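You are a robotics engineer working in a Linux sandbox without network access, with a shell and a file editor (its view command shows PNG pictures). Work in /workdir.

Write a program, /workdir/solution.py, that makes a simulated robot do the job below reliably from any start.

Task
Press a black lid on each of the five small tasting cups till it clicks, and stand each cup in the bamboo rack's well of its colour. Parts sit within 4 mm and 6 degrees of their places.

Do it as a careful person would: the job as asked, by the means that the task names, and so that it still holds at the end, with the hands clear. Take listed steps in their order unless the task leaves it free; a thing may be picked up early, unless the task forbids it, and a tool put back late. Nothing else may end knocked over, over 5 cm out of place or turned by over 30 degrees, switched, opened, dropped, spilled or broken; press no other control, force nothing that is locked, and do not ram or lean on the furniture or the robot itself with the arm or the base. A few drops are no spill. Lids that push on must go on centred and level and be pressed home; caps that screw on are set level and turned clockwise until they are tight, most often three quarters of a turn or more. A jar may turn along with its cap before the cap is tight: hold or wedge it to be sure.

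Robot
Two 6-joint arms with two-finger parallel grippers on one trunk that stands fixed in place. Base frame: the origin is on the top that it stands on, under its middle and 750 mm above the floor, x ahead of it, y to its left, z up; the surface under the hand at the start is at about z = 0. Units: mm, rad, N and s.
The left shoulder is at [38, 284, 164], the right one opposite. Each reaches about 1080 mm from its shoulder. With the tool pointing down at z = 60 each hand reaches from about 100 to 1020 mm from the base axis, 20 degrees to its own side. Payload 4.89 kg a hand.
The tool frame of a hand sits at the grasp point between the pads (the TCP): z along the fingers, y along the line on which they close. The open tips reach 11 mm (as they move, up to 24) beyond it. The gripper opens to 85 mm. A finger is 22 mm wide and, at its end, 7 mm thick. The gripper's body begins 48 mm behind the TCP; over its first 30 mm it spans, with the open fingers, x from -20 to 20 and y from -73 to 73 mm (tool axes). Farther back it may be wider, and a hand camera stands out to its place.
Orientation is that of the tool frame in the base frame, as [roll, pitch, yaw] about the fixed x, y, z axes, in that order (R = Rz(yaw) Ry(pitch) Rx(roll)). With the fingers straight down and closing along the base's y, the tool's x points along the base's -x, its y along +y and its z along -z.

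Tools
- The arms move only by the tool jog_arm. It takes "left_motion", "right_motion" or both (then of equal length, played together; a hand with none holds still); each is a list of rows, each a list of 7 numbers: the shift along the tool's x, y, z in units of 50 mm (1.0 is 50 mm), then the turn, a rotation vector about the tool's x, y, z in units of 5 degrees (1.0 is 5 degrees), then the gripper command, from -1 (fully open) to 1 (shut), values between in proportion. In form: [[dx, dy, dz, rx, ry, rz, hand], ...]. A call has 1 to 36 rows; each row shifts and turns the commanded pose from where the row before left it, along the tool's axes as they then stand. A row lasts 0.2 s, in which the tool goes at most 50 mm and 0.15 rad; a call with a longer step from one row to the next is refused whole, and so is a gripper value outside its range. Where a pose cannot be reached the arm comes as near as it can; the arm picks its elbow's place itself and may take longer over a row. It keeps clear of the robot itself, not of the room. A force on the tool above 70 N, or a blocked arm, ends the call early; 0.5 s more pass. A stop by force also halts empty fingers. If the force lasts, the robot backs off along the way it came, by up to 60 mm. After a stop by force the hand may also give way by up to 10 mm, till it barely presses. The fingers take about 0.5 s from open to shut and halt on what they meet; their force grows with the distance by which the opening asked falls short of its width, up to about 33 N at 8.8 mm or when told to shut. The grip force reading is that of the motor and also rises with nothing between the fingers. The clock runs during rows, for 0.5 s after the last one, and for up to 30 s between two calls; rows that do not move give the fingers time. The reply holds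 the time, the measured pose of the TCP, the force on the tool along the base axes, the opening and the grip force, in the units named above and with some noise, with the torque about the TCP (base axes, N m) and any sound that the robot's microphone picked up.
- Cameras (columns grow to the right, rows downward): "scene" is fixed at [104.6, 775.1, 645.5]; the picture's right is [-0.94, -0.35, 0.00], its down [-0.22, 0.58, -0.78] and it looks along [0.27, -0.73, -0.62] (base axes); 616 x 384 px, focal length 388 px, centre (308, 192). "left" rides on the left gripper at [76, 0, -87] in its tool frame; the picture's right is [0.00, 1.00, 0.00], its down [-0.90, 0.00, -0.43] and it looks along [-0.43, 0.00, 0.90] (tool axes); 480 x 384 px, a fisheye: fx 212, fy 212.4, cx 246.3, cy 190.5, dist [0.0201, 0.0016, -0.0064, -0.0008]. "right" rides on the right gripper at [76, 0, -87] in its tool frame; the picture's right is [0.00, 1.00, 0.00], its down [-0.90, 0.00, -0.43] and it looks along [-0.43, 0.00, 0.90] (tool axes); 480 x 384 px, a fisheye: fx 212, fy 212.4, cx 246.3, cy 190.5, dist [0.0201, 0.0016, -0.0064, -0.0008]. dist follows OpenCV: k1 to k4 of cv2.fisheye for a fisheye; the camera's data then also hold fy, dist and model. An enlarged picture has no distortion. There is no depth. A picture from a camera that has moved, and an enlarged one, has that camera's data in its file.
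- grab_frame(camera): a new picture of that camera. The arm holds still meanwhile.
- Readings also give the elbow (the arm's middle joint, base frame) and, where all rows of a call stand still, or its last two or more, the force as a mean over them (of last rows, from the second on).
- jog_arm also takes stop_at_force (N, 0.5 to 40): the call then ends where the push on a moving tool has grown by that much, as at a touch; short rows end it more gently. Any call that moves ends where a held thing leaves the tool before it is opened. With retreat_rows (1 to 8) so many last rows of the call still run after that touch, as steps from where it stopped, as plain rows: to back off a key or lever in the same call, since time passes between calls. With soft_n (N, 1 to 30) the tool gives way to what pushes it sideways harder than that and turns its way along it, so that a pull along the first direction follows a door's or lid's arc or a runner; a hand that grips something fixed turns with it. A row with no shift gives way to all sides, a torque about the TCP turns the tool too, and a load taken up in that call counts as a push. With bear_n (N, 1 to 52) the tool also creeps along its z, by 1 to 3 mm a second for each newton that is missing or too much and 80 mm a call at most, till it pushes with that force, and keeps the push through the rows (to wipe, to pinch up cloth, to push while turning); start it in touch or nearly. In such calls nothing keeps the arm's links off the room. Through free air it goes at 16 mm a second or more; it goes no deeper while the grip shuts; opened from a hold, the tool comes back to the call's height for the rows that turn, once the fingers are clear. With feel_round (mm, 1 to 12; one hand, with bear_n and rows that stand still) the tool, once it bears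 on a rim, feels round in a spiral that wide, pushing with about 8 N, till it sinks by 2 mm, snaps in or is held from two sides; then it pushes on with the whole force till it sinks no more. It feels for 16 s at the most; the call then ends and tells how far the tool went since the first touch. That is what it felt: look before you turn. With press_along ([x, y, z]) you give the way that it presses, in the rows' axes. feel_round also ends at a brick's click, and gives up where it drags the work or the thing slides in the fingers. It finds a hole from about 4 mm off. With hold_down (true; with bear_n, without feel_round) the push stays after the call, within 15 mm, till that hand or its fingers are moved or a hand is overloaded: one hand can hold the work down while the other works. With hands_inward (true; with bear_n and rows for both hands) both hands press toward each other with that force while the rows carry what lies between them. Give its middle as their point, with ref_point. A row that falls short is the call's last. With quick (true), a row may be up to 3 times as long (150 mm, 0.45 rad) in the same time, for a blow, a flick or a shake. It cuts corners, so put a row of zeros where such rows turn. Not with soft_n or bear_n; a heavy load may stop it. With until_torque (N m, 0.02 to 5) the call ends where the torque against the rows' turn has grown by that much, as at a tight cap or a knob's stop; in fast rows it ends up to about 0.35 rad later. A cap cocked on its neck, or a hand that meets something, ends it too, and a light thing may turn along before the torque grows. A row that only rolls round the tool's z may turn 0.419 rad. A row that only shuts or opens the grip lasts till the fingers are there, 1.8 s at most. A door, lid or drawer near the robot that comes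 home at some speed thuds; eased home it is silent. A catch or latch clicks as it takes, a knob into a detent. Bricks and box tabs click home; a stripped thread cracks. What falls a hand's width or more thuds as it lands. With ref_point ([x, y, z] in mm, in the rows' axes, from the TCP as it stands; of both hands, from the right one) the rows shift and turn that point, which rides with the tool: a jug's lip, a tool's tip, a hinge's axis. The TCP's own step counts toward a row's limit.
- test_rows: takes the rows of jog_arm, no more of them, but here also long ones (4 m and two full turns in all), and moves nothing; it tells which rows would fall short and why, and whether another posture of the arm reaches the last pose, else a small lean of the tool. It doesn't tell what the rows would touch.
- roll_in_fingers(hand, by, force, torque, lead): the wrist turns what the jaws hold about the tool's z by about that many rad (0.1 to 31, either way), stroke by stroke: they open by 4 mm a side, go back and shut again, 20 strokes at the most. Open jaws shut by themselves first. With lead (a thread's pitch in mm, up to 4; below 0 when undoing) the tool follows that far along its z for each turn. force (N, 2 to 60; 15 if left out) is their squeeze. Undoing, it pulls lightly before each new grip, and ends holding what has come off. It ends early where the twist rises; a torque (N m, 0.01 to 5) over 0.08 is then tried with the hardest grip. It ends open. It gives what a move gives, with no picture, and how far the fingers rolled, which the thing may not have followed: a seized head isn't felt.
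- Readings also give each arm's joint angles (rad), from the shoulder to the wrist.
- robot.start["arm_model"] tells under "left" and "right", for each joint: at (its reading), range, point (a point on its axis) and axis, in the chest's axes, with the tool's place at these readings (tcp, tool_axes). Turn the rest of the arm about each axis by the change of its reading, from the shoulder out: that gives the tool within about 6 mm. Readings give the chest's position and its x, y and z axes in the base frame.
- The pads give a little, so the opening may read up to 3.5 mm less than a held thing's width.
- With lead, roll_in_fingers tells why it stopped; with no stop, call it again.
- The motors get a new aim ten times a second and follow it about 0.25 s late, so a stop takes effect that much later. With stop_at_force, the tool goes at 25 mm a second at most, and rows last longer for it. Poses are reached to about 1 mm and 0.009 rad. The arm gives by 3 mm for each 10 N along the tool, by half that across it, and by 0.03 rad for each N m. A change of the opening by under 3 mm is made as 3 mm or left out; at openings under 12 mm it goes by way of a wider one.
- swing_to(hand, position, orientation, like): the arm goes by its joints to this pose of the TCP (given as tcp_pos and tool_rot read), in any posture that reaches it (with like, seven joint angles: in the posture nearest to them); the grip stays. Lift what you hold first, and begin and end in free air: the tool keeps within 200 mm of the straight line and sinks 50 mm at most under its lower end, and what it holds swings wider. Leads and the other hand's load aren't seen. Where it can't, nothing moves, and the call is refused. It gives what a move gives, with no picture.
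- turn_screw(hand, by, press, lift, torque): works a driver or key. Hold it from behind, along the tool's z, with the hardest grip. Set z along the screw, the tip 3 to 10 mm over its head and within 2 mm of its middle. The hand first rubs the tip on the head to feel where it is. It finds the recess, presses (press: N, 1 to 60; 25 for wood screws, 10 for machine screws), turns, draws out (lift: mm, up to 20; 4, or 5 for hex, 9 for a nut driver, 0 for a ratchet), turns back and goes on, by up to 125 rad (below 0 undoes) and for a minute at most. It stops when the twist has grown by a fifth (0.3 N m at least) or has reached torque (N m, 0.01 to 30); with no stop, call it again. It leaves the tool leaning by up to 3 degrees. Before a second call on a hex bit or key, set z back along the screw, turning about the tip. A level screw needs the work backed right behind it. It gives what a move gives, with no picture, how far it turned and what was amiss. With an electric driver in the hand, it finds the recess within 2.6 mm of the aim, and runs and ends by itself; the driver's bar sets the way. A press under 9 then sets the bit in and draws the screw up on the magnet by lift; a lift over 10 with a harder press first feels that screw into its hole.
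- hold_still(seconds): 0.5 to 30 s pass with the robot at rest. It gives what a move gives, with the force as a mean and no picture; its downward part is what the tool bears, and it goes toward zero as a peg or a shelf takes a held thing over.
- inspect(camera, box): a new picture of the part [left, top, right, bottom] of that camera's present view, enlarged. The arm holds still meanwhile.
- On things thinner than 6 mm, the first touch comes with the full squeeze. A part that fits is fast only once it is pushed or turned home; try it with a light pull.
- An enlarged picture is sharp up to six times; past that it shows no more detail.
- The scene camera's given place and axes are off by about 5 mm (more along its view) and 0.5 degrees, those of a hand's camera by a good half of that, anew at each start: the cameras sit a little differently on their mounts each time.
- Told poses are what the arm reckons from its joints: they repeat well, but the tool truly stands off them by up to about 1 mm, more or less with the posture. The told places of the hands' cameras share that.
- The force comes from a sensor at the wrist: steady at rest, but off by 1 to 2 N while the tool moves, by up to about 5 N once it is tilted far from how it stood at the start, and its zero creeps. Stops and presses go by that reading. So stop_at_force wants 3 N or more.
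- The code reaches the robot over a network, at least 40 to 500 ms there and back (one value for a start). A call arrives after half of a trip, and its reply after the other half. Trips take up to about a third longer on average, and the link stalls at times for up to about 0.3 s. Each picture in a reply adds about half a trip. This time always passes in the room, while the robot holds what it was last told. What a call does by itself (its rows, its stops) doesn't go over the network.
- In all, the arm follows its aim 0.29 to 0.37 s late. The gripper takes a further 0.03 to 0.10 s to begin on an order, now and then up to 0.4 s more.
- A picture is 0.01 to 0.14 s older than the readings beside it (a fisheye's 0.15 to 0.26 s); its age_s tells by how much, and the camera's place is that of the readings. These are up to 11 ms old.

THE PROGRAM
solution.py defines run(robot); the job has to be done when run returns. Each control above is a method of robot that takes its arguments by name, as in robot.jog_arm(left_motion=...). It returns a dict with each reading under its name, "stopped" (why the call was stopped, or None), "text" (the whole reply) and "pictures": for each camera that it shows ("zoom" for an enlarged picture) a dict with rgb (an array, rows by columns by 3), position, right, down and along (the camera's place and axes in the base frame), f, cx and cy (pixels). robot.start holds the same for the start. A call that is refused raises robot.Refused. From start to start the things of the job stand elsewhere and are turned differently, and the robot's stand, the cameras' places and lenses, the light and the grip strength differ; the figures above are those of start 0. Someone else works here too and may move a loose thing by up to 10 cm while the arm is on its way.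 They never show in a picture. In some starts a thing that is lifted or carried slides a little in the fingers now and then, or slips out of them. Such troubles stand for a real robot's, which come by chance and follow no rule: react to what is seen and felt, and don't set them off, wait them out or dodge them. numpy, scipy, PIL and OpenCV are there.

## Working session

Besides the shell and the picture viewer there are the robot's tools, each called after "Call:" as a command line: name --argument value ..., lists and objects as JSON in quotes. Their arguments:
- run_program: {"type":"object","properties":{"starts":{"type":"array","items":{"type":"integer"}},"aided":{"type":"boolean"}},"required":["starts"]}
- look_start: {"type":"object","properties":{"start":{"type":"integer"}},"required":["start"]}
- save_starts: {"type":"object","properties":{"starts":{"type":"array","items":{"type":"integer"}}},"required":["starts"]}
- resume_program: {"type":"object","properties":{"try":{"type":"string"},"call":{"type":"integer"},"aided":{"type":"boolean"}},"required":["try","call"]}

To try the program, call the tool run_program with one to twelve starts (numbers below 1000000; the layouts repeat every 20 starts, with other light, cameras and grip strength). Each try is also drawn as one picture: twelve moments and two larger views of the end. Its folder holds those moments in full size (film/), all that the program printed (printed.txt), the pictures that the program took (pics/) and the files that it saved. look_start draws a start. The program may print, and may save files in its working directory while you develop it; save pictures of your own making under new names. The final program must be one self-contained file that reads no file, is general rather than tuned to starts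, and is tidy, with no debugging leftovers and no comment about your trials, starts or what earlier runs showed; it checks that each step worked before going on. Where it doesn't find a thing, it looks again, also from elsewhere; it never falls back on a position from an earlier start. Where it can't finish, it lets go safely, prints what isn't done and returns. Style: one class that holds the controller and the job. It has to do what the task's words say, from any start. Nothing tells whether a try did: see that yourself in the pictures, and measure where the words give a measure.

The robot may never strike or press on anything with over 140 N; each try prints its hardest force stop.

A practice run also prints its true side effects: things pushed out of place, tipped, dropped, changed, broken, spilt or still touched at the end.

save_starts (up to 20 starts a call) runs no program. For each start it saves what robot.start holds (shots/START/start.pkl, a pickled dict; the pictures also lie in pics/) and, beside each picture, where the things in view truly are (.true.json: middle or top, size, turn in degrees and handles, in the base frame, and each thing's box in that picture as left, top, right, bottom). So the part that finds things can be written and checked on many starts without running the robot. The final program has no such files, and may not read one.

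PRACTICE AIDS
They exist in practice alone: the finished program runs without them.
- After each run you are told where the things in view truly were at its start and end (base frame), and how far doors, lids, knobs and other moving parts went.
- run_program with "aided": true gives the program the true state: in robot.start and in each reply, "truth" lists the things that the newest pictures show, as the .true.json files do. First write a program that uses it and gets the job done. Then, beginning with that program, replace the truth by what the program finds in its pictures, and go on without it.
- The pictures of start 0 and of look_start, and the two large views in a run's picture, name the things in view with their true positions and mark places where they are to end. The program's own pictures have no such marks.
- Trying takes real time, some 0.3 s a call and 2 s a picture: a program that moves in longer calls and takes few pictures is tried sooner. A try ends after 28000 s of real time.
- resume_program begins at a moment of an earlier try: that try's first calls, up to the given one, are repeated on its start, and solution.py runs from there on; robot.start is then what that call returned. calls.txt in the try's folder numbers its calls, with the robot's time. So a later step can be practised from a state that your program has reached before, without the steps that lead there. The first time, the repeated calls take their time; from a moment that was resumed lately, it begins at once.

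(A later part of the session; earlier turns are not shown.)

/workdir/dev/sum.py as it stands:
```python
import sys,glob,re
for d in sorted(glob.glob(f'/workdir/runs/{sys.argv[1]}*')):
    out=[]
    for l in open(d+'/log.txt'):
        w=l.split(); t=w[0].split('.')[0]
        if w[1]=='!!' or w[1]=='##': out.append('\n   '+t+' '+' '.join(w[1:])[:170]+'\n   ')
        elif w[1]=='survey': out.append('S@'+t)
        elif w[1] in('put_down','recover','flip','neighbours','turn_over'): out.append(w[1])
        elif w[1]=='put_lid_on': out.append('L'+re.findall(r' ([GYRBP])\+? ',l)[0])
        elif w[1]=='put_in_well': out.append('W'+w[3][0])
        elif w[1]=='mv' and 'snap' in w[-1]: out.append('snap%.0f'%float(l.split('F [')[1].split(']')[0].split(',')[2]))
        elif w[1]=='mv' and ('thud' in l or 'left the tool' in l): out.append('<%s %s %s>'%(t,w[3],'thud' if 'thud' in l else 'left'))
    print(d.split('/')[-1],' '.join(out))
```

```bash
cd /workdir; python3 dev/sum.py 023; tail -qn1 runs/023*/printed.txt
```

```text
023_start11 S@0 
   154 ## odd blu [180 26 22] t83
    
   154 ## found 5 5 0 []
    
   171 ## drop B [- [180.2, 26.2, 58.3] None 40.8
    
   171 !! pick a thing slipped as it was lifted pic 42 ['B [210.9 26.2 18.5] ax[-99. -1. 13.] q0.64', 'B [210.9 26.1 18.5] ax[-99. -1. 13.] q0.67']
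    recover put_down 
   171 !! look_in_hand a thing has left the fingers pic 42 []
    S@179 
   293 ## odd blu [178 25 22] t84
    
   293 ## found 5 5 0 []
    put_down 
   341 ## drop B [- [349.7, 154.3, 63.3] None 40.5
    
   341 !! pick a thing slipped as it was lifted pic 84 ['B [381.6 136.3 30.2] ax[-86. 50. 11.] q0.79', 'B [382.1 135.9 31.5] ax[-86. 50. 9.] q0.75']
    recover put_down 
   341 !! look_in_hand a thing has left the fingers pic 84 []
    S@349 
   461 ## odd blu [350 155 34] t84
    
   461 ## found 5 5 0 []
    neighbours 
   480 ## drop B [- [344.7, 157.2, 56.2] None 42.1
    
   480 !! pick a thing slipped as it was lifted pic 118 ['B [377.2 141.8 30.1] ax[-90. 43. 11.] q0.78', 'B [378.1 141.6 30.6] ax[-90. 43. 10.] q0.74']
    recover put_down S@518 
   633 ## found 5 5 0 []
    neighbours 
   650 ## drop B [- [356.4, -46.5, 106.7] None 47.5
    
   650 !! pick a thing slipped as it was lifted pic 160 ['B [356.7 -46. 13.4] ax[-0.3 -0.1] q0.78']
    recover put_down 
   650 !! look_in_hand a thing has left the fingers pic 160 []
    S@657 
   788 ## found 5 5 0 []
    neighbours 
   802 ## drop B [- [356.2, -45.8, 106.1] None 48.1
    
   802 !! pick a thing slipped as it was lifted pic 198 ['B [356.5 -45. 13.2] ax[-0.4 -0.3] q0.78']
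    recover put_down 
   802 !! look_in_hand a thing has left the fingers pic 198 []
    S@809 
   923 ## found 5 5 0 []
    neighbours put_down LP snap12 LY snap19 LB snap15 LG snap15 
   1138 !! look a thing is not where it was pic 277 ['lid [523. 267.7 11.7] ax[0.2 0. ] q0.06', 'lid [516.3 266.2 11.8] ax[0.1 0. ] q0.07']
    recover S@1143 
   1226 ## found 5 1 4 ['lid [454.8 289.2 15.1] ax[46. 16. 88.] q0.48']
    put_down <1247 travel left> 
   1247 !! put_down the arm was stopped on its way pic 305 ['lid [455.4 289.4 33.9] ax[65. 19. 73.] q0.48', 'lid [453.1 287.7 31.2] ax[63. 19. 75.] q0.48', 'lid [457.4 290. 36. ]
    recover put_down 
   1247 !! look_in_hand a thing has left the fingers pic 305 []
    S@1254 
   1337 ## odd sma [379 286 20] t180
    
   1337 ## found 5 1 4 []
    put_down turn_over LR snap19 WG WY WR WP WB S@1617 
   1680 ## found 5 0 5 []
   
023_start15 S@0 
   167 ## found 5 5 0 []
    
   181 ## drop Y [ [229.4, 6.7, 105.5] None 48.0
    
   181 !! pick a thing slipped as it was lifted pic 47 ['Y [228.5 7.2 12.2] ax[ 0.7 -0.3] q0.80']
    recover put_down 
   181 !! look_in_hand a thing has left the fingers pic 47 []
    S@187 
   282 ## found 5 5 0 []
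    put_down 
   302 ## drop R [- [319.0, 199.2, 173.8] None 47.3
    
   302 !! put_down the arm was stopped on its way pic 82 ['R [310.9 342.9 35.6] ax[-0.4 -0.2] q0.78']
    recover put_down 
   302 !! look_in_hand a thing has left the fingers pic 82 []
    S@308 
   395 ## odd red [334 307 34] t83
    
   395 ## found 5 5 0 []
    neighbours put_down put_down 
   464 ## drop R [- [365.4, 57.0, 106.4] thud 40.8
    
   464 !! lower the arm was stopped over the place pic 126 []
    recover put_down 
   464 !! look_in_hand a thing has left the fingers pic 126 []
    S@470 
   559 ## odd red [350 131 34] t83
    
   559 ## found 5 5 0 []
    neighbours LB snap16 LG 
   618 ## drop lid [255.3, -237.3, 103.2] None 54.0
    
   618 !! lower the arm was stopped over the place pic 171 []
    recover put_down 
   618 !! look_in_hand a thing has left the fingers pic 171 []
    S@625 
   709 ## odd red [350 131 34] t83
    
   709 ## found 5 3 2 []
    put_down LG snap16 
   818 ## drop lid [491.0, -295.2, 44.5] None 53.5
    
   818 !! pick a thing slipped as it was lifted pic 220 ['lid [ 491.1 -295.4 12.6] ax[ 0.1 -0.1] q0.76']
    recover put_down 
   818 !! look_in_hand a thing has left the fingers pic 220 []
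    S@825 
   905 ## odd red [350 131 34] t83
    
   905 ## found 5 3 2 []
    LP snap16 LY snap15 S@988 
   1060 ## odd red [350 131 34] t83
    
   1060 ## found 5 1 4 []
    S@1060 
   1129 ## odd red [350 131 34] t83
    
   1129 ## found 5 1 4 []
    S@1129 
   1199 ## odd red [350 131 34] t83
    
   1199 ## found 5 1 4 []
    neighbours put_down put_down LR snap10 WG WP WY WB WR S@1451 
   1519 ## found 5 0 5 []
   
023_start16 S@0 
   179 ## found 5 5 0 []
    
   197 ## drop P [- [230.4, 144.3, 98.9] None 47.2
    
   197 !! pick a thing slipped as it was lifted pic 47 ['P [230.7 143.9 11.7] ax[-0.2 0.1] q0.83']
    recover put_down 
   197 !! look_in_hand a thing has left the fingers pic 47 []
    S@204 
   313 ## found 5 5 0 []
    put_down 
   330 ## drop P [- [230.1, 144.8, 175.6] None 48.0
    
   330 !! put_down the arm was stopped on its way pic 82 ['P [231.6 144.6 35.3] ax[-0.4 0.7] q0.62']
    recover put_down 
   330 !! look_in_hand a thing has left the fingers pic 82 []
    S@336 
   443 ## found 5 5 0 []
    neighbours put_down put_down 
   505 !! look_in_hand a thing has left the fingers pic 127 []
    recover put_down 
   505 !! look_in_hand a thing has left the fingers pic 127 []
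    S@512 
   608 ## found 5 5 0 []
    neighbours 
   624 ## drop P [- [326.9, 103.5, 106.3] None 48.0
    
   624 !! pick a thing slipped as it was lifted pic 161 ['P [327.5 103.9 12.8] ax[-0.5 -0. ] q0.79']
    recover put_down 
   624 !! look_in_hand a thing has left the fingers pic 161 []
    S@631 
   727 ## found 5 5 0 []
    neighbours put_down 
   747 ## drop P [- [257.8, -88.2, 91.3] None 49.2
    
   747 !! lower the arm was stopped over the place pic 197 []
    recover put_down S@775 
   873 ## found 5 5 0 []
    neighbours put_down 
   897 !! look_in_hand a thing has left the fingers pic 239 []
    recover put_down 
   897 !! look_in_hand a thing has left the fingers pic 239 []
    S@904 
   1005 ## found 5 5 0 []
    neighbours put_down 
   1032 ## drop P [- [257.3, 74.1, 132.3] None 47.6
    
   1032 !! lower the arm was stopped over the place pic 275 []
    recover put_down 
   1032 !! look_in_hand a thing has left the fingers pic 275 []
    S@1039 
   1137 ## found 5 5 0 []
    neighbours put_down LR snap23 LY snap25 LB snap17 LG snap15 LP snap15 WG WY WB WR WP S@1588 
   1653 ## found 5 0 5 []
   
023_start2 S@0 
   130 ## odd blu [178 3 22] t83
    
   130 ## found 5 5 0 []
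    put_down 
   149 ## drop R [- [346.1, 165.3, 91.1] None 48.4
    
   149 !! lower the arm was stopped over the place pic 43 []
    recover put_down S@188 
   288 ## odd blu [178 3 22] t83
    
   288 ## found 5 5 0 []
    put_down put_down 
   371 ## drop B [- [247.1, -184.6, 55.9] None 42.5
    
   371 !! pick a thing slipped as it was lifted pic 101 ['B [ 283.8 -193.6 30.5] ax[-96. 24. 11.] q0.78', 'B [ 283.8 -193.6 30.5] ax[-96. 24. 11.] q0.78']
    recover put_down S@422 
   528 ## found 5 5 0 []
    neighbours put_down LB 
   578 ## drop lid [375.5, -324.0, 112.1] None 53.6
    
   578 !! put_lid_on the arm was stopped on its way pic 153 []
    recover put_down 
   578 !! look_in_hand a thing has left the fingers pic 153 []
    S@585 
   695 ## found 5 5 0 []
    neighbours 
   706 ## drop B [- [296.3, -216.4, 103.7] None 47.5
    
   706 !! pick a thing slipped as it was lifted pic 187 ['B [ 296.8 -216.1 10.9] ax[-0.2 -0.3] q0.89']
    recover put_down 
   706 !! look_in_hand a thing has left the fingers pic 187 []
    S@713 
   818 ## found 5 5 0 []
    neighbours put_down <865 shift left> 
   865 !! pick a thing slipped as it was lifted pic 229 ['lid [256.1 363.7 11.7] ax[-0.2 0.2] q0.85']
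    recover put_down 
   865 !! look_in_hand a thing has left the fingers pic 229 []
    S@872 
   984 ## found 5 5 0 []
    neighbours 
   989 !! look a thing is not where it was pic 264 ['lid [249.9 368.1 11.8] ax[-0.1 0.1] q0.08', 'lid [243.2 374.9 11.8] ax[-0.2 0.1] q0.07']
    recover S@994 
   1114 ## found 5 5 0 []
    neighbours put_down 
   1134 ## drop lid [257.0, -185.4, 67.0] thud 53.3
    
   1134 !! lower the arm was stopped over the place pic 302 []
    recover put_down 
   1134 !! look_in_hand a thing has left the fingers pic 302 []
    S@1141 
   1251 ## found 5 5 0 []
    neighbours put_down LB snap8 LP snap17 LR <1384 travel left> 
   1384 !! put_lid_on the arm was stopped on its way pic 362 []
    recover put_down 
   1384 !! look_in_hand a thing has left the fingers pic 362 []
    S@1390 
   1482 ## found 5 3 2 []
    LR snap8 LY snap15 LG snap18 WG WY WR WP WB S@1767 
   1828 ## found 5 0 5 []
   
All five cups are lidded and in their wells.
All five cups are lidded and in their wells.
All five cups are lidded and in their wells.
All five cups are lidded and in their wells.
```

```bash
cd /workdir; awk '$1>478 && $1<507' runs/023_start16/log.txt | cut -c1-170; echo; awk '$1>874 && $1<899' runs/023_start16/log.txt | cut -c1-170; echo; awk '$1>1000 && $1<1061' runs/023_start15/log.txt | cut -c1-130;  awk '$1>1199 && $1<1240' runs/023_start15/log.txt | grep "pick\|choose" | cut -c1-130
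```

```text
 478.9    examine p122 R [348.1 202.9  12. ] ax[0. 0.] q0.79 err[0.1 0.9 0. ] t0 [74 72 79 77 82] 
 478.9 pick P [229.9 144.5  12. ] ax[0. 0.] q0.79 
 478.9    choose left (array([229.9, 144.5,  81.1]), array([-45.,  -0.]), 'room 38.6')
 482.8    look p123 P [229.2 144.9  11.8] ax[0.4 0.1] q0.86 err[-0.5  0.9 -0.2] t0 [86] 
 485.0    look p124 P [229.4 144.7  11.9] ax[0.4 0.3] q0.91 err[-0.4  0.9 -0.1] t0 [91] 
 487.7      mv l pick [230.3, 144.9, 80.6] F [-0.1, 0.1, -0.1] op 66.0 ask 66.0 0.1  
 491.4 put_down left P [ 0.7 -0.  68.9] ax[  -0.    0. -100.] q0.91
 491.4    look_in_hand p125 P [229.9 145.5  36.1] ax[0.6 0.6] q0.79 err[ 0.2  1.9 -0.9] t1 [79] P [ 0.7  0.3 69. ] ax[  -0.    2. -100.] q0.79
 491.4    choose left (array([328.4, 102.9,  81. ]), array([-0., -0.]), 'room 23.4')
 495.4    look_in_hand p126 P [329.7 103.6 105.5] ax[-0.6  0.7] q0.66 err[ 0.4  1.  -0.5] t1 [66] P [-0.7  0.3 68.2] ax[   0.    1. -100.] q0.66
 495.4 lower left [328.  103.2  12. ] 16.0 6.0 0.0 P [-0.7  0.3 68.2] ax[   0.    1. -100.] q0.66
 498.1    look_in_hand p127 P [327.3 103.3  21.3] ax[0.1 0.7] q0.69 err[0.3 1.7 0.3] t1 [69] P [-0.5  0.3 68.4] ax[   1.    1. -100.] q0.69
 505.2      mv l shift [328.2, 103.2, 79.0] F [-0.2, 0.6, 1.3] op 48.4 ask 47.5 0.9  
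 505.2 !! look_in_hand a thing has left the fingers pic 127 []
 505.2 recover P [-0.5  0.3 68.4] ax[   1.    1. -100.] q0.69
 505.2 put_down left P [-0.5  0.3 68.4] ax[   1.    1. -100.] q0.69
 505.2 !! look_in_hand a thing has left the fingers pic 127 []

 878.3    look p236 P [258.4  63.6  12.4] ax[-0.3 -0.1] q0.94 err[0.2 1.5 0.4] t0 [94] 
 880.5    look p237 P [258.1  63.7  12.9] ax[-0.5 -0.1] q0.77 err[-0.2  1.6  0.9] t0 [77] 
 887.5      mv l pick [258.3, 63.4, 81.8] F [0.1, -0.1, 0.4] op 66.4 ask 66.0 0.1  
 891.2 put_down left P [-0.1  0.  69.2] ax[   1.    0. -100.] q0.77
 891.2    look_in_hand p238 P [258.3  64.2  37.2] ax[-0.7  0.4] q0.66 err[-0.1  1.4  1.2] t0 [66] P [-0.4  0.5 69. ] ax[   1.    1. -100.] q0.66
 891.2    choose left (array([257.9, -86.8,  81. ]), array([-0.,  1.]), 'room 32.6')
 894.4    look_in_hand p239 P [257.  -85.9 106. ] ax[-0.1  1.4] q0.66 err[-0.   1.9  0.9] t1 [66] P [-0.5  0.2 68.9] ax[   1.    2. -100.] q0.66
 894.4 lower left [257.5 -86.3  12. ] 16.000000000000007 6.0 0.0 P [-0.5  0.2 68.9] ax[   1.    2. -100.] q0.66
 897.1 !! look_in_hand a thing has left the fingers pic 239 []
 897.1 recover P [-0.5  0.2 68.9] ax[   1.    2. -100.] q0.66
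 897.1 put_down left P [-0.5  0.2 68.9] ax[   1.    2. -100.] q0.66
 897.1 !! look_in_hand a thing has left the fingers pic 239 []

1019.0    examine p280 G+ [ 256.9 -237.    12. ] ax[0. 0.] q0.68 err[-0.1 -0.   0. ] t0 [48 49 52 47 60 68 59 77] 
1024.0    examine p282 P+ [ 263.7 -144.8   12. ] ax[0. 0.] q0.68 err[-0.3  0.2  0. ] t0 [44 43 44 42 60 68 69 67] 
1033.7    examine p284 B+ [309.2 160.3  12. ] ax[0. 0.] q0.77 err[-0.8 -0.7  0. ] t0 [46 51 50 52 75 77 75 80] 
1043.3    examine p286 Y+ [328.2 -34.2  12. ] ax[0. 0.] q0.66 err[0.2 0.8 0. ] t0 [43 64 55 73 64 66 68 63] 
1054.3    examine p288 R [333.  102.9  30.3] ax[50. 86. 12.] q0.93 err[-1.2 -0.6  0.2] t83 [50 53 51 56 68 93 93 93] 
1060.0    examine p290 lid [515.  303.3  12. ] ax[0. 0.] q0.83 err[-1.  -0.7 -0.5] t0 [81 81 83 81 85] 
1060.0 ## odd red [350 131  34] t83
1060.0 ## found 5 1 4 []
1060.0 pick R [333.  102.9  30.3] ax[50. 86. 12.] q0.93 
1060.0    choose left None
1060.0    choose left None
1060.0 survey 
1207.0      mv l pick [310.1, 160.1, 80.2] F [-0.1, 0.8, 0.1] op 72.5 ask 72.0 0.0  
1210.4    choose left (array([267. ,  64.4,  80.5]), array([60.,  0.]), 'room 22.1')
1229.4 pick R [332.7 102.8  30.3] ax[50. 86. 12.] q0.93 
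1229.4    choose left (array([351.4, 135.2,  44. ]), array([-120.,  -30.]), 'room 26.0')
```

```bash
cd /workdir; wc -l src/*.py dev/tail.py dev/inj.py; cat src/a_head.py src/f_job.py
```

```text
  159 src/a_head.py
  150 src/b_vision.py
   62 src/c_find.py
  390 src/d_things.py
  256 src/e_motion.py
  356 src/f_job.py
   59 dev/tail.py
   31 dev/inj.py
 1463 total
"""Lid five tasting cups and stand each in the rack's well of its colour.

Lengths are in mm, angles in degrees and forces in N, in the robot's base frame.
"""
from contextlib import suppress
from functools import partial
from itertools import product
from types import SimpleNamespace as Record

import cv2
import numpy as np
from scipy.optimize import least_squares
from scipy.spatial.transform import Rotation

UP = np.array([0.0, 0.0, 1.0])
SIDES = {"left": 1, "right": -1}
OTHER = {"left": "right", "right": "left"}

# Board and rack: half sizes and the heights of their tops. The rack's x points away from its labels.
BOARD_HALF, BOARD_TOP = np.array([165.0, 390.0]), 12.0
RACK_HALF, RACK_TOP = np.array([43.0, 195.0]), 38.0
WELL_X, WELL_YS, WELL_RADIUS, WELL_FLOOR = 9.1, np.arange(2, -3, -1) * 76.0, 21.4, 18.0
LABEL_NEAR, LABEL_FAR, LABEL_HALF = -38.9, -20.3, 29.8

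# Cups and lids are bodies of revolution, given as (height, radius) rings.
CUP_HEIGHT, LID_HEIGHT, LID_SEAT = 64.0, 15.0, 58.0
CUP_WIDTH, LID_WIDTH, FOOT_RADIUS = 52.0, 58.0, 18.55
LYING_SLOPES = {False: np.radians(7.0), True: np.radians(10.0)}
CUP_SLEEVE = ((9.0, 19.4), (61.5, 24.6))
CUP_RIM = ((61.6, 25.3), (62.7, 26.1), (63.8, 25.3))
CUP_MOUTH = ((63.0, 23.4),)
LID = ((0.0, 28.6), (6.0, 28.1), (8.2, 27.35), (8.2, 23.95), (16.0, 22.0), (14.6, 19.15), (12.2, 18.0))
LID_INSIDE = ((6.0, 21.5), (11.5, 20.75))

# The area that is searched for things, and the grid on which it is mapped.
AREA_LOW, AREA_HIGH, AREA_CELL = np.array([48.0, -500.0]), np.array([628.0, 500.0]), 4.0
GOOD_FIT, SURE_FIT = 0.45, 0.6

# The arms: where they wait, the yaws that they allow, their wrists' measures, and where one hands over to the other.
REST = np.array([520.0, 400.0, 380.0])
YAW_RANGE = {"left": (-150.0, 100.0), "right": (-100.0, 150.0)}
WRIST, WRIST_OFFSET, WRIST_LINK = 242.0, 127.0, 100.0
MEETING = np.array([380.0, 160.0, 255.0])

# The tilts at which a thing can be put down, and the lean from which a lid still drops upright.
TILTS, TIPPING = (-42.0, 66.0), 60.0
TOUCH, HARDEST_PRESS = 3.0, 58.0
ROUNDS, PATIENCE = 30, 8


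class Setback(Exception):
    """A step did not go as planned; the scene has to be looked at anew."""


def unit(vector):
    return vector / np.maximum(np.linalg.norm(vector, axis=-1, keepdims=True), 1e-9)


def facing(yaw=0.0, tilt=0.0):
    """Tool rotation with the fingers down; a positive tilt swings them toward the camera's side."""
    return Rotation.from_euler("ZY", [yaw, 180.0 + tilt], degrees=True)


def yaw_and_tilt(turn):
    _, across, ahead = turn.as_matrix().T
    yaw = np.degrees(np.arctan2(-across[0], across[1]))
    return yaw, np.degrees(np.arctan2(-spun(ahead, -yaw)[0], -ahead[2]))


def spun(points, angle):
    """Points turned about the vertical."""
    return Rotation.from_euler("z", angle, degrees=True).apply(points)


def frame_of(axis):
    """Rows x, y, z of a frame whose z is the axis (or of one frame for each axis)."""
    side = unit(np.cross(axis, [0.31, 0.83, 0.46]))
    return np.stack([side, np.cross(axis, side), axis], axis=-2)


def rings(profile, count=48):
    """Points on the rings of a profile, about the z axis."""
    angles = np.arange(count) * 2 * np.pi / count
    return np.array([[r * np.cos(a), r * np.sin(a), h] for h, r in profile for a in angles])


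def shell(profile):
    """Points on the surface that a profile sweeps, and their outward normals, each as long as its area."""
    points = rings(profile, 16).reshape(len(profile), 16, 3)
    middles = (points[1:] + points[:-1]) / 2
    return middles.reshape(-1, 3), np.cross(np.cross(UP, middles), points[1:] - points[:-1]).reshape(-1, 3)


def changed(record, **changes):
    return Record(**{**vars(record), **changes})


def project(view, points):
    local = (points - view.position) @ view.axes
    return view.centre + view.focal * local[..., :2] / np.maximum(local[..., 2:], 1.0)


def sample(image, pixels):
    """Values of an image at sub-pixel places given as rows by columns by (u, v)."""
    return cv2.remap(image, pixels.astype(np.float32), None, cv2.INTER_LINEAR, borderMode=cv2.BORDER_CONSTANT)


def chroma(logs):
    """Red-green and yellow-blue parts of log colours; they do not depend on brightness."""
    return logs @ np.array([[0.707, 0.408], [-0.707, 0.408], [0.0, -0.816]], np.float32)


def fingertip(opening):
    """How far the fingertips reach beyond the TCP."""
    return np.interp(opening, [0, 25, 45, 58, 70, 85], [24.3, 24.2, 22.4, 19.9, 16.6, 11.1])


def gripper_boxes(opening):
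    """Boxes round the fingers, their links, the body, its base, the camera, its mount and the wrist, in tool axes."""
    half, tip = opening / 2, fingertip(opening)
    return np.array([((-11, half, tip - 38), (11, half + 8, tip)),
                     ((-11, -half - 8, tip - 38), (11, -half, tip)),
                     ((-18, half + 2, -48), (18, half + 32, tip - 37)),
                     ((-18, -half - 32, -48), (18, -half - 2, tip - 37)),
                     ((-20, -73, -78), (20, 73, -48)),
                     ((-40, -62, -150), (40, 62, -78)),
                     ((40, -25, -120), (100, 25, -70)),
                     ((-54, -25, -125), (-40, 25, -75)),
                     ((-60, -60, -290), (60, 60, -150))], float)


def gripper_points(opening):
    return np.array([point for low, high in gripper_boxes(opening) for point in product(
        *(np.linspace(a, b, min(int((b - a) / 11) + 2, 5)) for a, b in zip(low, high)))])


class TastingFlight:
    """Finds the cups, the lids and the rack with the hands' cameras, and does the job with both arms."""

    def __init__(self, robot):
        self.robot = robot
        self.reading = robot.start
        self.asked = {hand: 85.0 for hand in SIDES}
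        self.mounts = {hand: np.zeros(6) for hand in SIDES}
        self.whites, self.lenses, self.bases = {}, {}, {}
        for hand in SIDES:
            picture, (position, turn) = robot.start["pictures"][hand], self.pose(hand)
            self.lenses[hand] = Record(
                position=turn.inv().apply(picture["position"] - position), focal=picture["f"],
                axes=turn.inv().apply([picture[key] for key in ("right", "down", "along")]).T,
                centre=np.array([picture["cx"], picture["cy"]]), size=np.array(picture["rgb"].shape[1::-1]))
            foot = np.array(robot.start["arm_model"][hand]["point"][0]) @ np.array(robot.start["chest axes"])
            self.bases[hand] = (foot + robot.start["chest position"])[:2]
        self.board = self.rack = self.labels = None
        self.cups, self.lids = {}, []
        self.clicked = set()
        self.held = self.lost_at = self.last_aim = None
        self.surveys = 0
        self.chance = np.random.default_rng(0)
    # ------------------------------------------------------------------ handling things

    def look(self, hand, thing, cover=None):
        """The thing as a close picture shows it now; cover is a held thing that may hide part of it."""
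        for reach in (6.0, 14.0):
            view = self.zoom(hand, self.middle(thing), 50.0 + reach)
            if cover:
                self.hide(view, self.surface(cover))
            if reach > 6.0:
                self.hide_others(view, thing)
            level = thing.resting and abs(thing.axis[2]) > 0.9
            seen = self.fit_thing([view], thing, reach, (8.0, 8.0, 0.4 if thing.resting else 2.0), 0.4 if level else 3.0)
            if not level:
                seen = self.fit_thing([view], seen, 2.0, (8.0, 8.0, 0.4 if thing.resting else 2.0), 3.0)
            if seen.quality > GOOD_FIT and self.has_shade([view], seen):
                return seen
        raise Setback("a thing is not where it was")

    def holds(self, hand):
        return self.reading[hand + "_finger_force"] > 1.0 and self.reading[hand + "_opening"] > 30.0

    def is_rigid(self, hand):
        """Whether the fingers are on a lid, rather than on a paper wall that gives and slides."""
        return self.reading[hand + "_finger_force"] > 10.0

    def look_in_hand(self, hand):
        """Measures how the held thing sits in the fingers now, and returns it in the base frame."""
        if not self.holds(hand):
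            raise Setback("a thing has left the fingers")
        position, turn = self.pose(hand)
        thing = changed(self.held, foot=position + turn.apply(self.held.foot), axis=turn.apply(self.held.axis))
        view = self.zoom(hand, self.middle(thing), 55.0)
        seen = self.fit_thing([view], thing, 3.0, (2.0, 2.0, 1.0), 2.0)
        if seen.quality < (SURE_FIT if self.is_rigid(hand) else GOOD_FIT):
            pads, fits = position + turn.apply([0.0, 0.0, 14.0]), []
            for angle, slide in product(range(-24, 25, 6), (-5.0, 0.0, 5.0, 10.0)):
                twist = Rotation.from_rotvec(turn.apply([0.0, angle, 0.0]), degrees=True)
                guess = changed(thing, foot=pads + twist.apply(thing.foot - pads) - slide * UP, axis=twist.apply(thing.axis))
                fits.append(self.fit_thing([view], guess, 10.0, (6.0,) * 3, 6.0))
            best = self.fit_thing([view], max(fits, key=lambda fit: fit.quality), 2.0, (3.0,) * 3, 4.0)
            seen = best if best.quality > seen.quality + 0.08 else seen
        if not self.is_rigid(hand):
            ray = self.middle(seen) - view.position
            seen.foot += unit(ray) * (np.linalg.norm(self.middle(thing) - view.position) - np.linalg.norm(ray))
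        if seen.quality < GOOD_FIT:
            raise Setback("the held thing is not to be made out")
        self.held = changed(seen, foot=turn.inv().apply(seen.foot - position), axis=turn.inv().apply(seen.axis))
        return seen

    def forget(self, thing):
        self.lids = [lid for lid in self.lids if lid is not thing]
        self.cups = {colour: cup for colour, cup in self.cups.items() if cup is not thing}

    def take_hold(self, hand, thing):
        """Notes how a thing sits in the fingers that have just closed on it and centred it."""
        position, turn = self.pose(hand)
        foot, axis = turn.inv().apply([thing.foot - position, thing.axis])
        self.held = changed(thing, foot=foot * [1, 0, 1], axis=unit(axis * [1, 0, 1]), hand=hand)

    def pick(self, thing):
        """Takes a thing up and returns the hand that holds it; None if there is no room for the fingers."""
        hand = self.take_turn(self.middle(thing))
        options = self.grasps(thing)
        for margin in (14.0, 8.0):
            plan = self.choose(hand, options, options[0].width + margin, thing)
            if plan:
                break
        else:
            return None
        self.asked[hand] = plan.width + margin
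        self.travel(hand, [*plan.position[:2], self.safe_height() + 8.0], plan.turn)
        seen = thing
        for _ in range(4):
            before, seen = seen, self.look(hand, seen)
            plan = self.grasp(seen, *yaw_and_tilt(plan.turn))
            above = np.array([*plan.position[:2], self.surface(seen)[:, 2].max() + 30.0])
            if before is not thing and np.linalg.norm(before.foot - seen.foot) < 2.0:
                break
            self.move(hand, [(np.array([*above[:2], self.pose(hand)[0][2]]), plan.turn), (above, plan.turn)], 25.0)
        self.settle(hand, above, plan.turn, 0.7)
        self.move(hand, [(plan.position, plan.turn)], 5.0, stop_at_force=TOUCH + 1.0)
        if self.pose(hand)[0][2] > plan.position[2] + 3.0:
            raise Setback("the fingers met something on their way down")
        self.grip(hand, plan.width - 4.5)
        width = self.reading[hand + "_opening"]
        if not self.holds(hand) or width > plan.width + 5.0:
            raise Setback("the fingers did not close on the thing")
        self.forget(thing)
        self.take_hold(hand, seen)
        if self.shift(hand, 24.0 * UP, 8.0):
            raise Setback("a thing slipped as it was lifted")
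        return hand

    def lower(self, hand, foot, entry, tolerance, lean=0.0):
        """Sets the held thing down with its foot at a place; entry is the height from which it may touch."""
        yaw, over = yaw_and_tilt(self.pose(hand)[1])[0], np.array([*foot[:2], entry + 5.0])
        for _ in range(3):
            plan = self.posed(over, yaw, lean)
            level = max(self.pose(hand)[0][2], plan.position[2])
            if self.move(hand, [(np.array([*plan.position[:2], level]), plan.turn), (plan.position, plan.turn)], 25.0):
                raise Setback("the arm was stopped over the place")
            self.look_in_hand(hand)
            plan = self.posed(over, yaw, lean)
            self.settle(hand, plan.position, plan.turn, 0.6)
            clicks, rigid = len(self.clicked), self.is_rigid(hand)
            touched = self.shift(hand, (foot[2] - over[2] - 2.0 - 3.0 * rigid) * UP, 2.0, stop_at_force=TOUCH)
            seen = self.look_in_hand(hand)
            miss = seen.foot - foot
            seated = max(miss[2], -0.5 * miss[2], np.linalg.norm(miss[:2])) < tolerance
            if len(self.clicked) > clicks or seated and (touched or not rigid):
                return seen
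            self.shift(hand, (over[2] - seen.foot[2]) * UP, 8.0)
        raise Setback("a thing does not come to rest where it should")

    def let_go(self, hand):
        """Opens the fingers wider than the held thing and takes them straight up."""
        self.grip(hand, self.width(self.held) + 11.0)
        self.held = None
        position, turn = self.pose(hand)
        self.move(hand, [(np.array([*position[:2], max(position[2], self.safe_height() + 8.0)]), turn)], 20.0)

    def carry(self, hand, plan, aside=0.0):
        """Carries the held thing over a pose, or to beside it so that the camera sees what is below."""
        over = plan.position + plan.turn.apply([-aside, 0.0, 0.0])
        self.travel(hand, [*over[:2], self.safe_height()], plan.turn)
        return self.look_in_hand(hand)

    def keep(self, thing):
        if thing.colour is None:
            self.lids.append(thing)
        else:
            self.cups[thing.colour] = thing

    def turn_over(self, giver):
        """Passes a lid that is held upside down to the other hand, which takes it from its top; returns that hand."""
        taker, side = OTHER[giver], SIDES[giver]
        offer = self.posed(MEETING * [1, side, 1], 90.0 * side, 90.0)
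        self.travel(giver, offer.position, offer.turn)
        lid = self.look_in_hand(giver)
        turn, back = facing() * Rotation.from_euler("x", -90.0 * side, degrees=True), np.array([0.0, -side, 0.0])
        hold = lid.foot + (fingertip(LID_WIDTH) - 2.0) * back
        self.asked[taker] = LID_WIDTH + 16.0
        try:
            if self.move(taker, [(hold + 100.0 * back, turn), (hold + 25.0 * back, turn)], 25.0):
                raise Setback("the hands cannot meet")
            self.settle(taker, hold + 25.0 * back, turn, 0.7)
            self.shift(taker, -25.0 * back, 5.0, stop_at_force=TOUCH + 1.0)
            if np.linalg.norm(self.pose(taker)[0] - hold) < 3.0:
                self.grip(taker, LID_WIDTH - 4.5)
            if not self.holds(taker):
                self.grip(taker, LID_WIDTH + 16.0)
                raise Setback("the other hand did not get the lid")
            self.grip(giver, LID_WIDTH + 16.0)
            self.take_hold(taker, lid)
        finally:
            self.move(taker, [(hold + 90.0 * back, turn), (hold + 200.0 * back, facing())], 25.0)
        self.rest(giver)
        return taker

    def put_down(self, hand):
        """Puts the held thing on a free spot of the board, upright if it can."""
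        self.look_in_hand(hand)
        if self.held.colour is None and abs(self.slant(self.held.axis)) > 160.0:
            hand = self.turn_over(hand)
            self.look_in_hand(hand)
        options = [changed(option, cost=option.cost + rank) for rank, spot in enumerate(self.free_spots(self.pose(hand)[0]))
                   for option in self.ways_to_put_down(spot)]
        plan = self.choose(hand, options, self.width(self.held) + 11.0, None)
        if not plan:
            raise Setback("there is no room to put a thing down")
        self.carry(hand, plan)
        thing = self.lower(hand, plan.foot, plan.foot[2] + 4.0, 6.0, plan.lean)
        self.let_go(hand)
        thing = self.examine(self.guess_black(thing.foot - 16.0 * thing.axis) if thing.colour is None else [thing])
        if not thing or self.is_known(thing):
            raise Setback("a thing is not where it was put")
        self.keep(thing)

    def put_lid_on(self, hand, cup):
        """Sets the held lid on a cup and presses it home."""
        self.clicked.discard(cup.colour)
        plan = self.choose(hand, self.ways_to_stand(cup.foot + (LID_SEAT + 2.0) * UP), LID_WIDTH + 12.0, cup)
        if not plan:
            raise Setback("there is no room to put a lid on")
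        cup = self.look(hand, cup, self.carry(hand, plan, 62.0))
        self.keep(cup)
        self.lower(hand, cup.foot + (LID_SEAT + 2.0) * UP, cup.foot[2] + CUP_HEIGHT, 2.2)
        self.let_go(hand)
        self.keep(changed(cup, lidded=True))
        self.press(hand, self.cups[cup.colour])

    def press(self, hand, cup):
        """Presses on the middle of a cup's lid with the shut fingers, harder and harder till it clicks."""
        top = cup.foot + (LID_SEAT + LID_HEIGHT + fingertip(0.0)) * UP
        now = yaw_and_tilt(self.pose(hand)[1])[0]
        plan = self.choose(hand, [Record(position=top, turn=facing(yaw), cost=0.03 * abs(yaw - now))
                                  for yaw in range(-150, 151, 15)], 0.0, cup)
        if not plan:
            raise Setback("there is no room to press a lid")
        self.asked[hand] = 0.0
        self.travel(hand, top + 45.0 * UP, plan.turn)
        seen = self.look(hand, changed(cup, foot=cup.foot + 1.5 * UP))
        top[:2] = (seen.foot + LID_SEAT * seen.axis)[:2]
        self.move(hand, [(top + 10.0 * UP, plan.turn)])
        self.settle(hand, top + 10.0 * UP, plan.turn, 0.7)
        idle, clicks = self.reading[hand + "_contact_force"][2], len(self.clicked)
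        most = 15.0 if cup.colour in self.clicked else HARDEST_PRESS
        if not self.shift(hand, -16.0 * UP, 2.0, stop_at_force=TOUCH):
            raise Setback("there is no lid under the fingers")
        if np.linalg.norm(self.look(hand, seen).foot - seen.foot) > 4.0:
            raise Setback("the fingers are not on the lid's middle")
        while len(self.clicked) == clicks and abs(self.reading[hand + "_contact_force"][2] - idle) < most:
            if self.shift(hand, -2.5 * UP) or self.pose(hand)[0][2] < top[2] - 8.0:
                break
        self.shift(hand, 60.0 * UP, 15.0)
        if cup.colour not in self.clicked:
            raise Setback("a lid did not click")
        self.keep(self.look(hand, changed(cup, foot=np.array([*top[:2], cup.foot[2]]))))

    def put_in_well(self, hand):
        """Stands the held cup in the well of its colour."""
        cup = self.held
        plan = self.choose(hand, self.ways_to_stand(self.well(cup.colour)), LID_WIDTH + 12.0, None)
        if not plan:
            raise Setback("there is no room at a well")
        held = self.carry(hand, plan)
        view = self.zoom(hand, self.laid(self.rack, np.array([-15.0, WELL_YS[cup.colour], RACK_TOP])), 115.0)
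        for thing in [held, *self.things()]:
            self.hide(view, self.surface(thing))
        rack, quality = self.fit_flat([view], self.rack_contour(), self.rack, 5.0)
        if quality < GOOD_FIT:
            raise Setback("the rack is not where it was")
        self.rack = rack
        self.lower(hand, self.well(cup.colour), RACK_TOP, 3.0)
        self.let_go(hand)
        self.keep(self.look(hand, changed(cup, foot=self.well(cup.colour), axis=UP, resting=True)))

    # ------------------------------------------------------------------ the job

    def is_home(self, cup):
        return np.linalg.norm(cup.foot - self.well(cup.colour)) < 4.0 and cup.axis[2] > np.cos(np.radians(5.0))

    def is_ready(self, cup):
        return cup.lidded and cup.colour in self.clicked

    def is_stray(self, thing):
        """Whether a thing has to be put on the board anew before the job can go on with it."""
        upright = thing.resting and thing.axis[2] > 0.99
        if thing.colour is None:
            return not upright
        if self.is_ready(thing):
            return not self.is_home(thing) and not (upright and self.ground(thing.foot)[0] < RACK_TOP)
        return not (upright and self.good_for_pressing(thing.foot)[0])

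    def chores(self, give_up_lids):
        """What could be done next, most urgent first: a thing to take, and what the hand is to do with it."""
        strays = [thing for thing in self.things() if self.is_stray(thing)]
        for thing in sorted(strays, key=lambda thing: -self.middle(thing)[2]):
            yield thing, self.put_down
        lids = [lid for lid in self.lids if not self.is_stray(lid)]
        cups = [cup for cup in self.cups.values() if not self.is_stray(cup)]
        pairs = product(lids, [cup for cup in cups if not cup.lidded])
        for lid, cup in sorted(pairs, key=lambda pair: np.linalg.norm(pair[0].foot - pair[1].foot)):
            yield lid, partial(self.put_lid_on, cup=cup)
        if give_up_lids or sum(map(self.is_ready, self.cups.values())) == len(WELL_YS):
            yield from ((cup, self.put_in_well) for cup in cups if self.is_ready(cup) and not self.is_home(cup))

    def neighbours(self):
        """Chores that make room where the job is stuck, or where a thing that is still missing was lost."""
        place = self.last_aim if self.all_found() or self.lost_at is None else self.lost_at
        near = [(np.linalg.norm((self.middle(thing) - place)[:2]) + self.chance.uniform(0.0, 50.0), thing)
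                for thing in self.things() if place is not None]
        return [(thing, self.put_down) for gap, thing in sorted(near, key=lambda pair: pair[0]) if gap < 130.0]

    def do_first(self, chores):
        """Does the first of the chores whose thing can be taken; tells whether there was one."""
        for thing, deed in chores:
            hand = self.pick(thing)
            if hand:
                deed(hand)
                return True
        return False

    def note_loose_lids(self):
        """A lid that lies on a cup but has not clicked counts as a loose one, to be set on anew."""
        for cup in list(self.cups.values()):
            if cup.lidded and not self.is_ready(cup) and cup.axis[2] > 0.9:
                cup.lidded = False
                lid = self.examine([Record(colour=None, lidded=False, foot=cup.foot + LID_SEAT * cup.axis, axis=cup.axis)])
                if lid and not self.is_known(lid):
                    self.keep(lid)

    def undone(self):
        """What is still missing, in words."""
        faults = []
        for colour in range(len(WELL_YS)):
            cup = self.cups.get(colour)
            name = f"the cup for well {colour + 1} from the left"
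            if cup is None:
                faults.append(f"{name} was not found")
            elif not self.is_ready(cup):
                faults.append(f"{name} has no lid pressed on")
            elif not self.is_home(cup):
                faults.append(f"{name} is not in its well")
        return faults

    def recover(self):
        """Puts down whatever is still held, and takes the hands up."""
        if self.held:
            with suppress(Setback, self.robot.Refused):
                self.rest(OTHER[self.held.hand])
                self.put_down(self.held.hand)
        if self.held:
            hand = self.held.hand
            self.lost_at = self.pose(hand)[0]
            if self.reading[hand + "_opening"] > self.asked[hand] + 1.5:
                self.move(hand, [(np.array([*self.lost_at[:2], max(self.lost_at[2], self.safe_height())]), facing())])
                self.shift(hand, (20.0 - self.pose(hand)[0][2]) * UP, 5.0, stop_at_force=TOUCH)
            self.let_go(hand)
        for hand in SIDES:
            if self.pose(hand)[0][2] < 200.0:
                if self.asked[hand] > 0.0:
                    self.grip(hand, max(self.asked[hand], self.reading[hand + "_opening"] + 8.0))
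                self.shift(hand, (200.0 - self.pose(hand)[0][2]) * UP, 20.0)

    def work(self, stalls):
        """Does chores as long as there are any; stalls counts the rounds that have brought nothing."""
        self.note_loose_lids()
        if stalls >= 2:
            self.do_first(self.neighbours())
        for _ in range(20):
            if not self.do_first(self.chores(stalls >= PATIENCE - 2)):
                break

    def run(self):
        """Surveys and works in rounds, till a survey shows the job done or the rounds bring nothing more."""
        best = stalls = 0
        while self.surveys < ROUNDS and stalls < PATIENCE:
            try:
                self.survey()
                if not self.undone():
                    break
                self.work(stalls)
            except (Setback, self.robot.Refused) as setback:
                print("Looking again:", setback)
                self.recover()
            score = len(self.clicked) + sum(self.is_ready(cup) and self.is_home(cup) for cup in self.cups.values())
            best, stalls = max(best, score), 0 if score > best else stalls + 1
        for hand in SIDES:
            with suppress(Setback, self.robot.Refused):
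                self.rest(hand)
        print("Not done: " + "; ".join(self.undone()) if self.undone() else "All five cups are lidded and in their wells.")


def run(robot):
    TastingFlight(robot).run()
```

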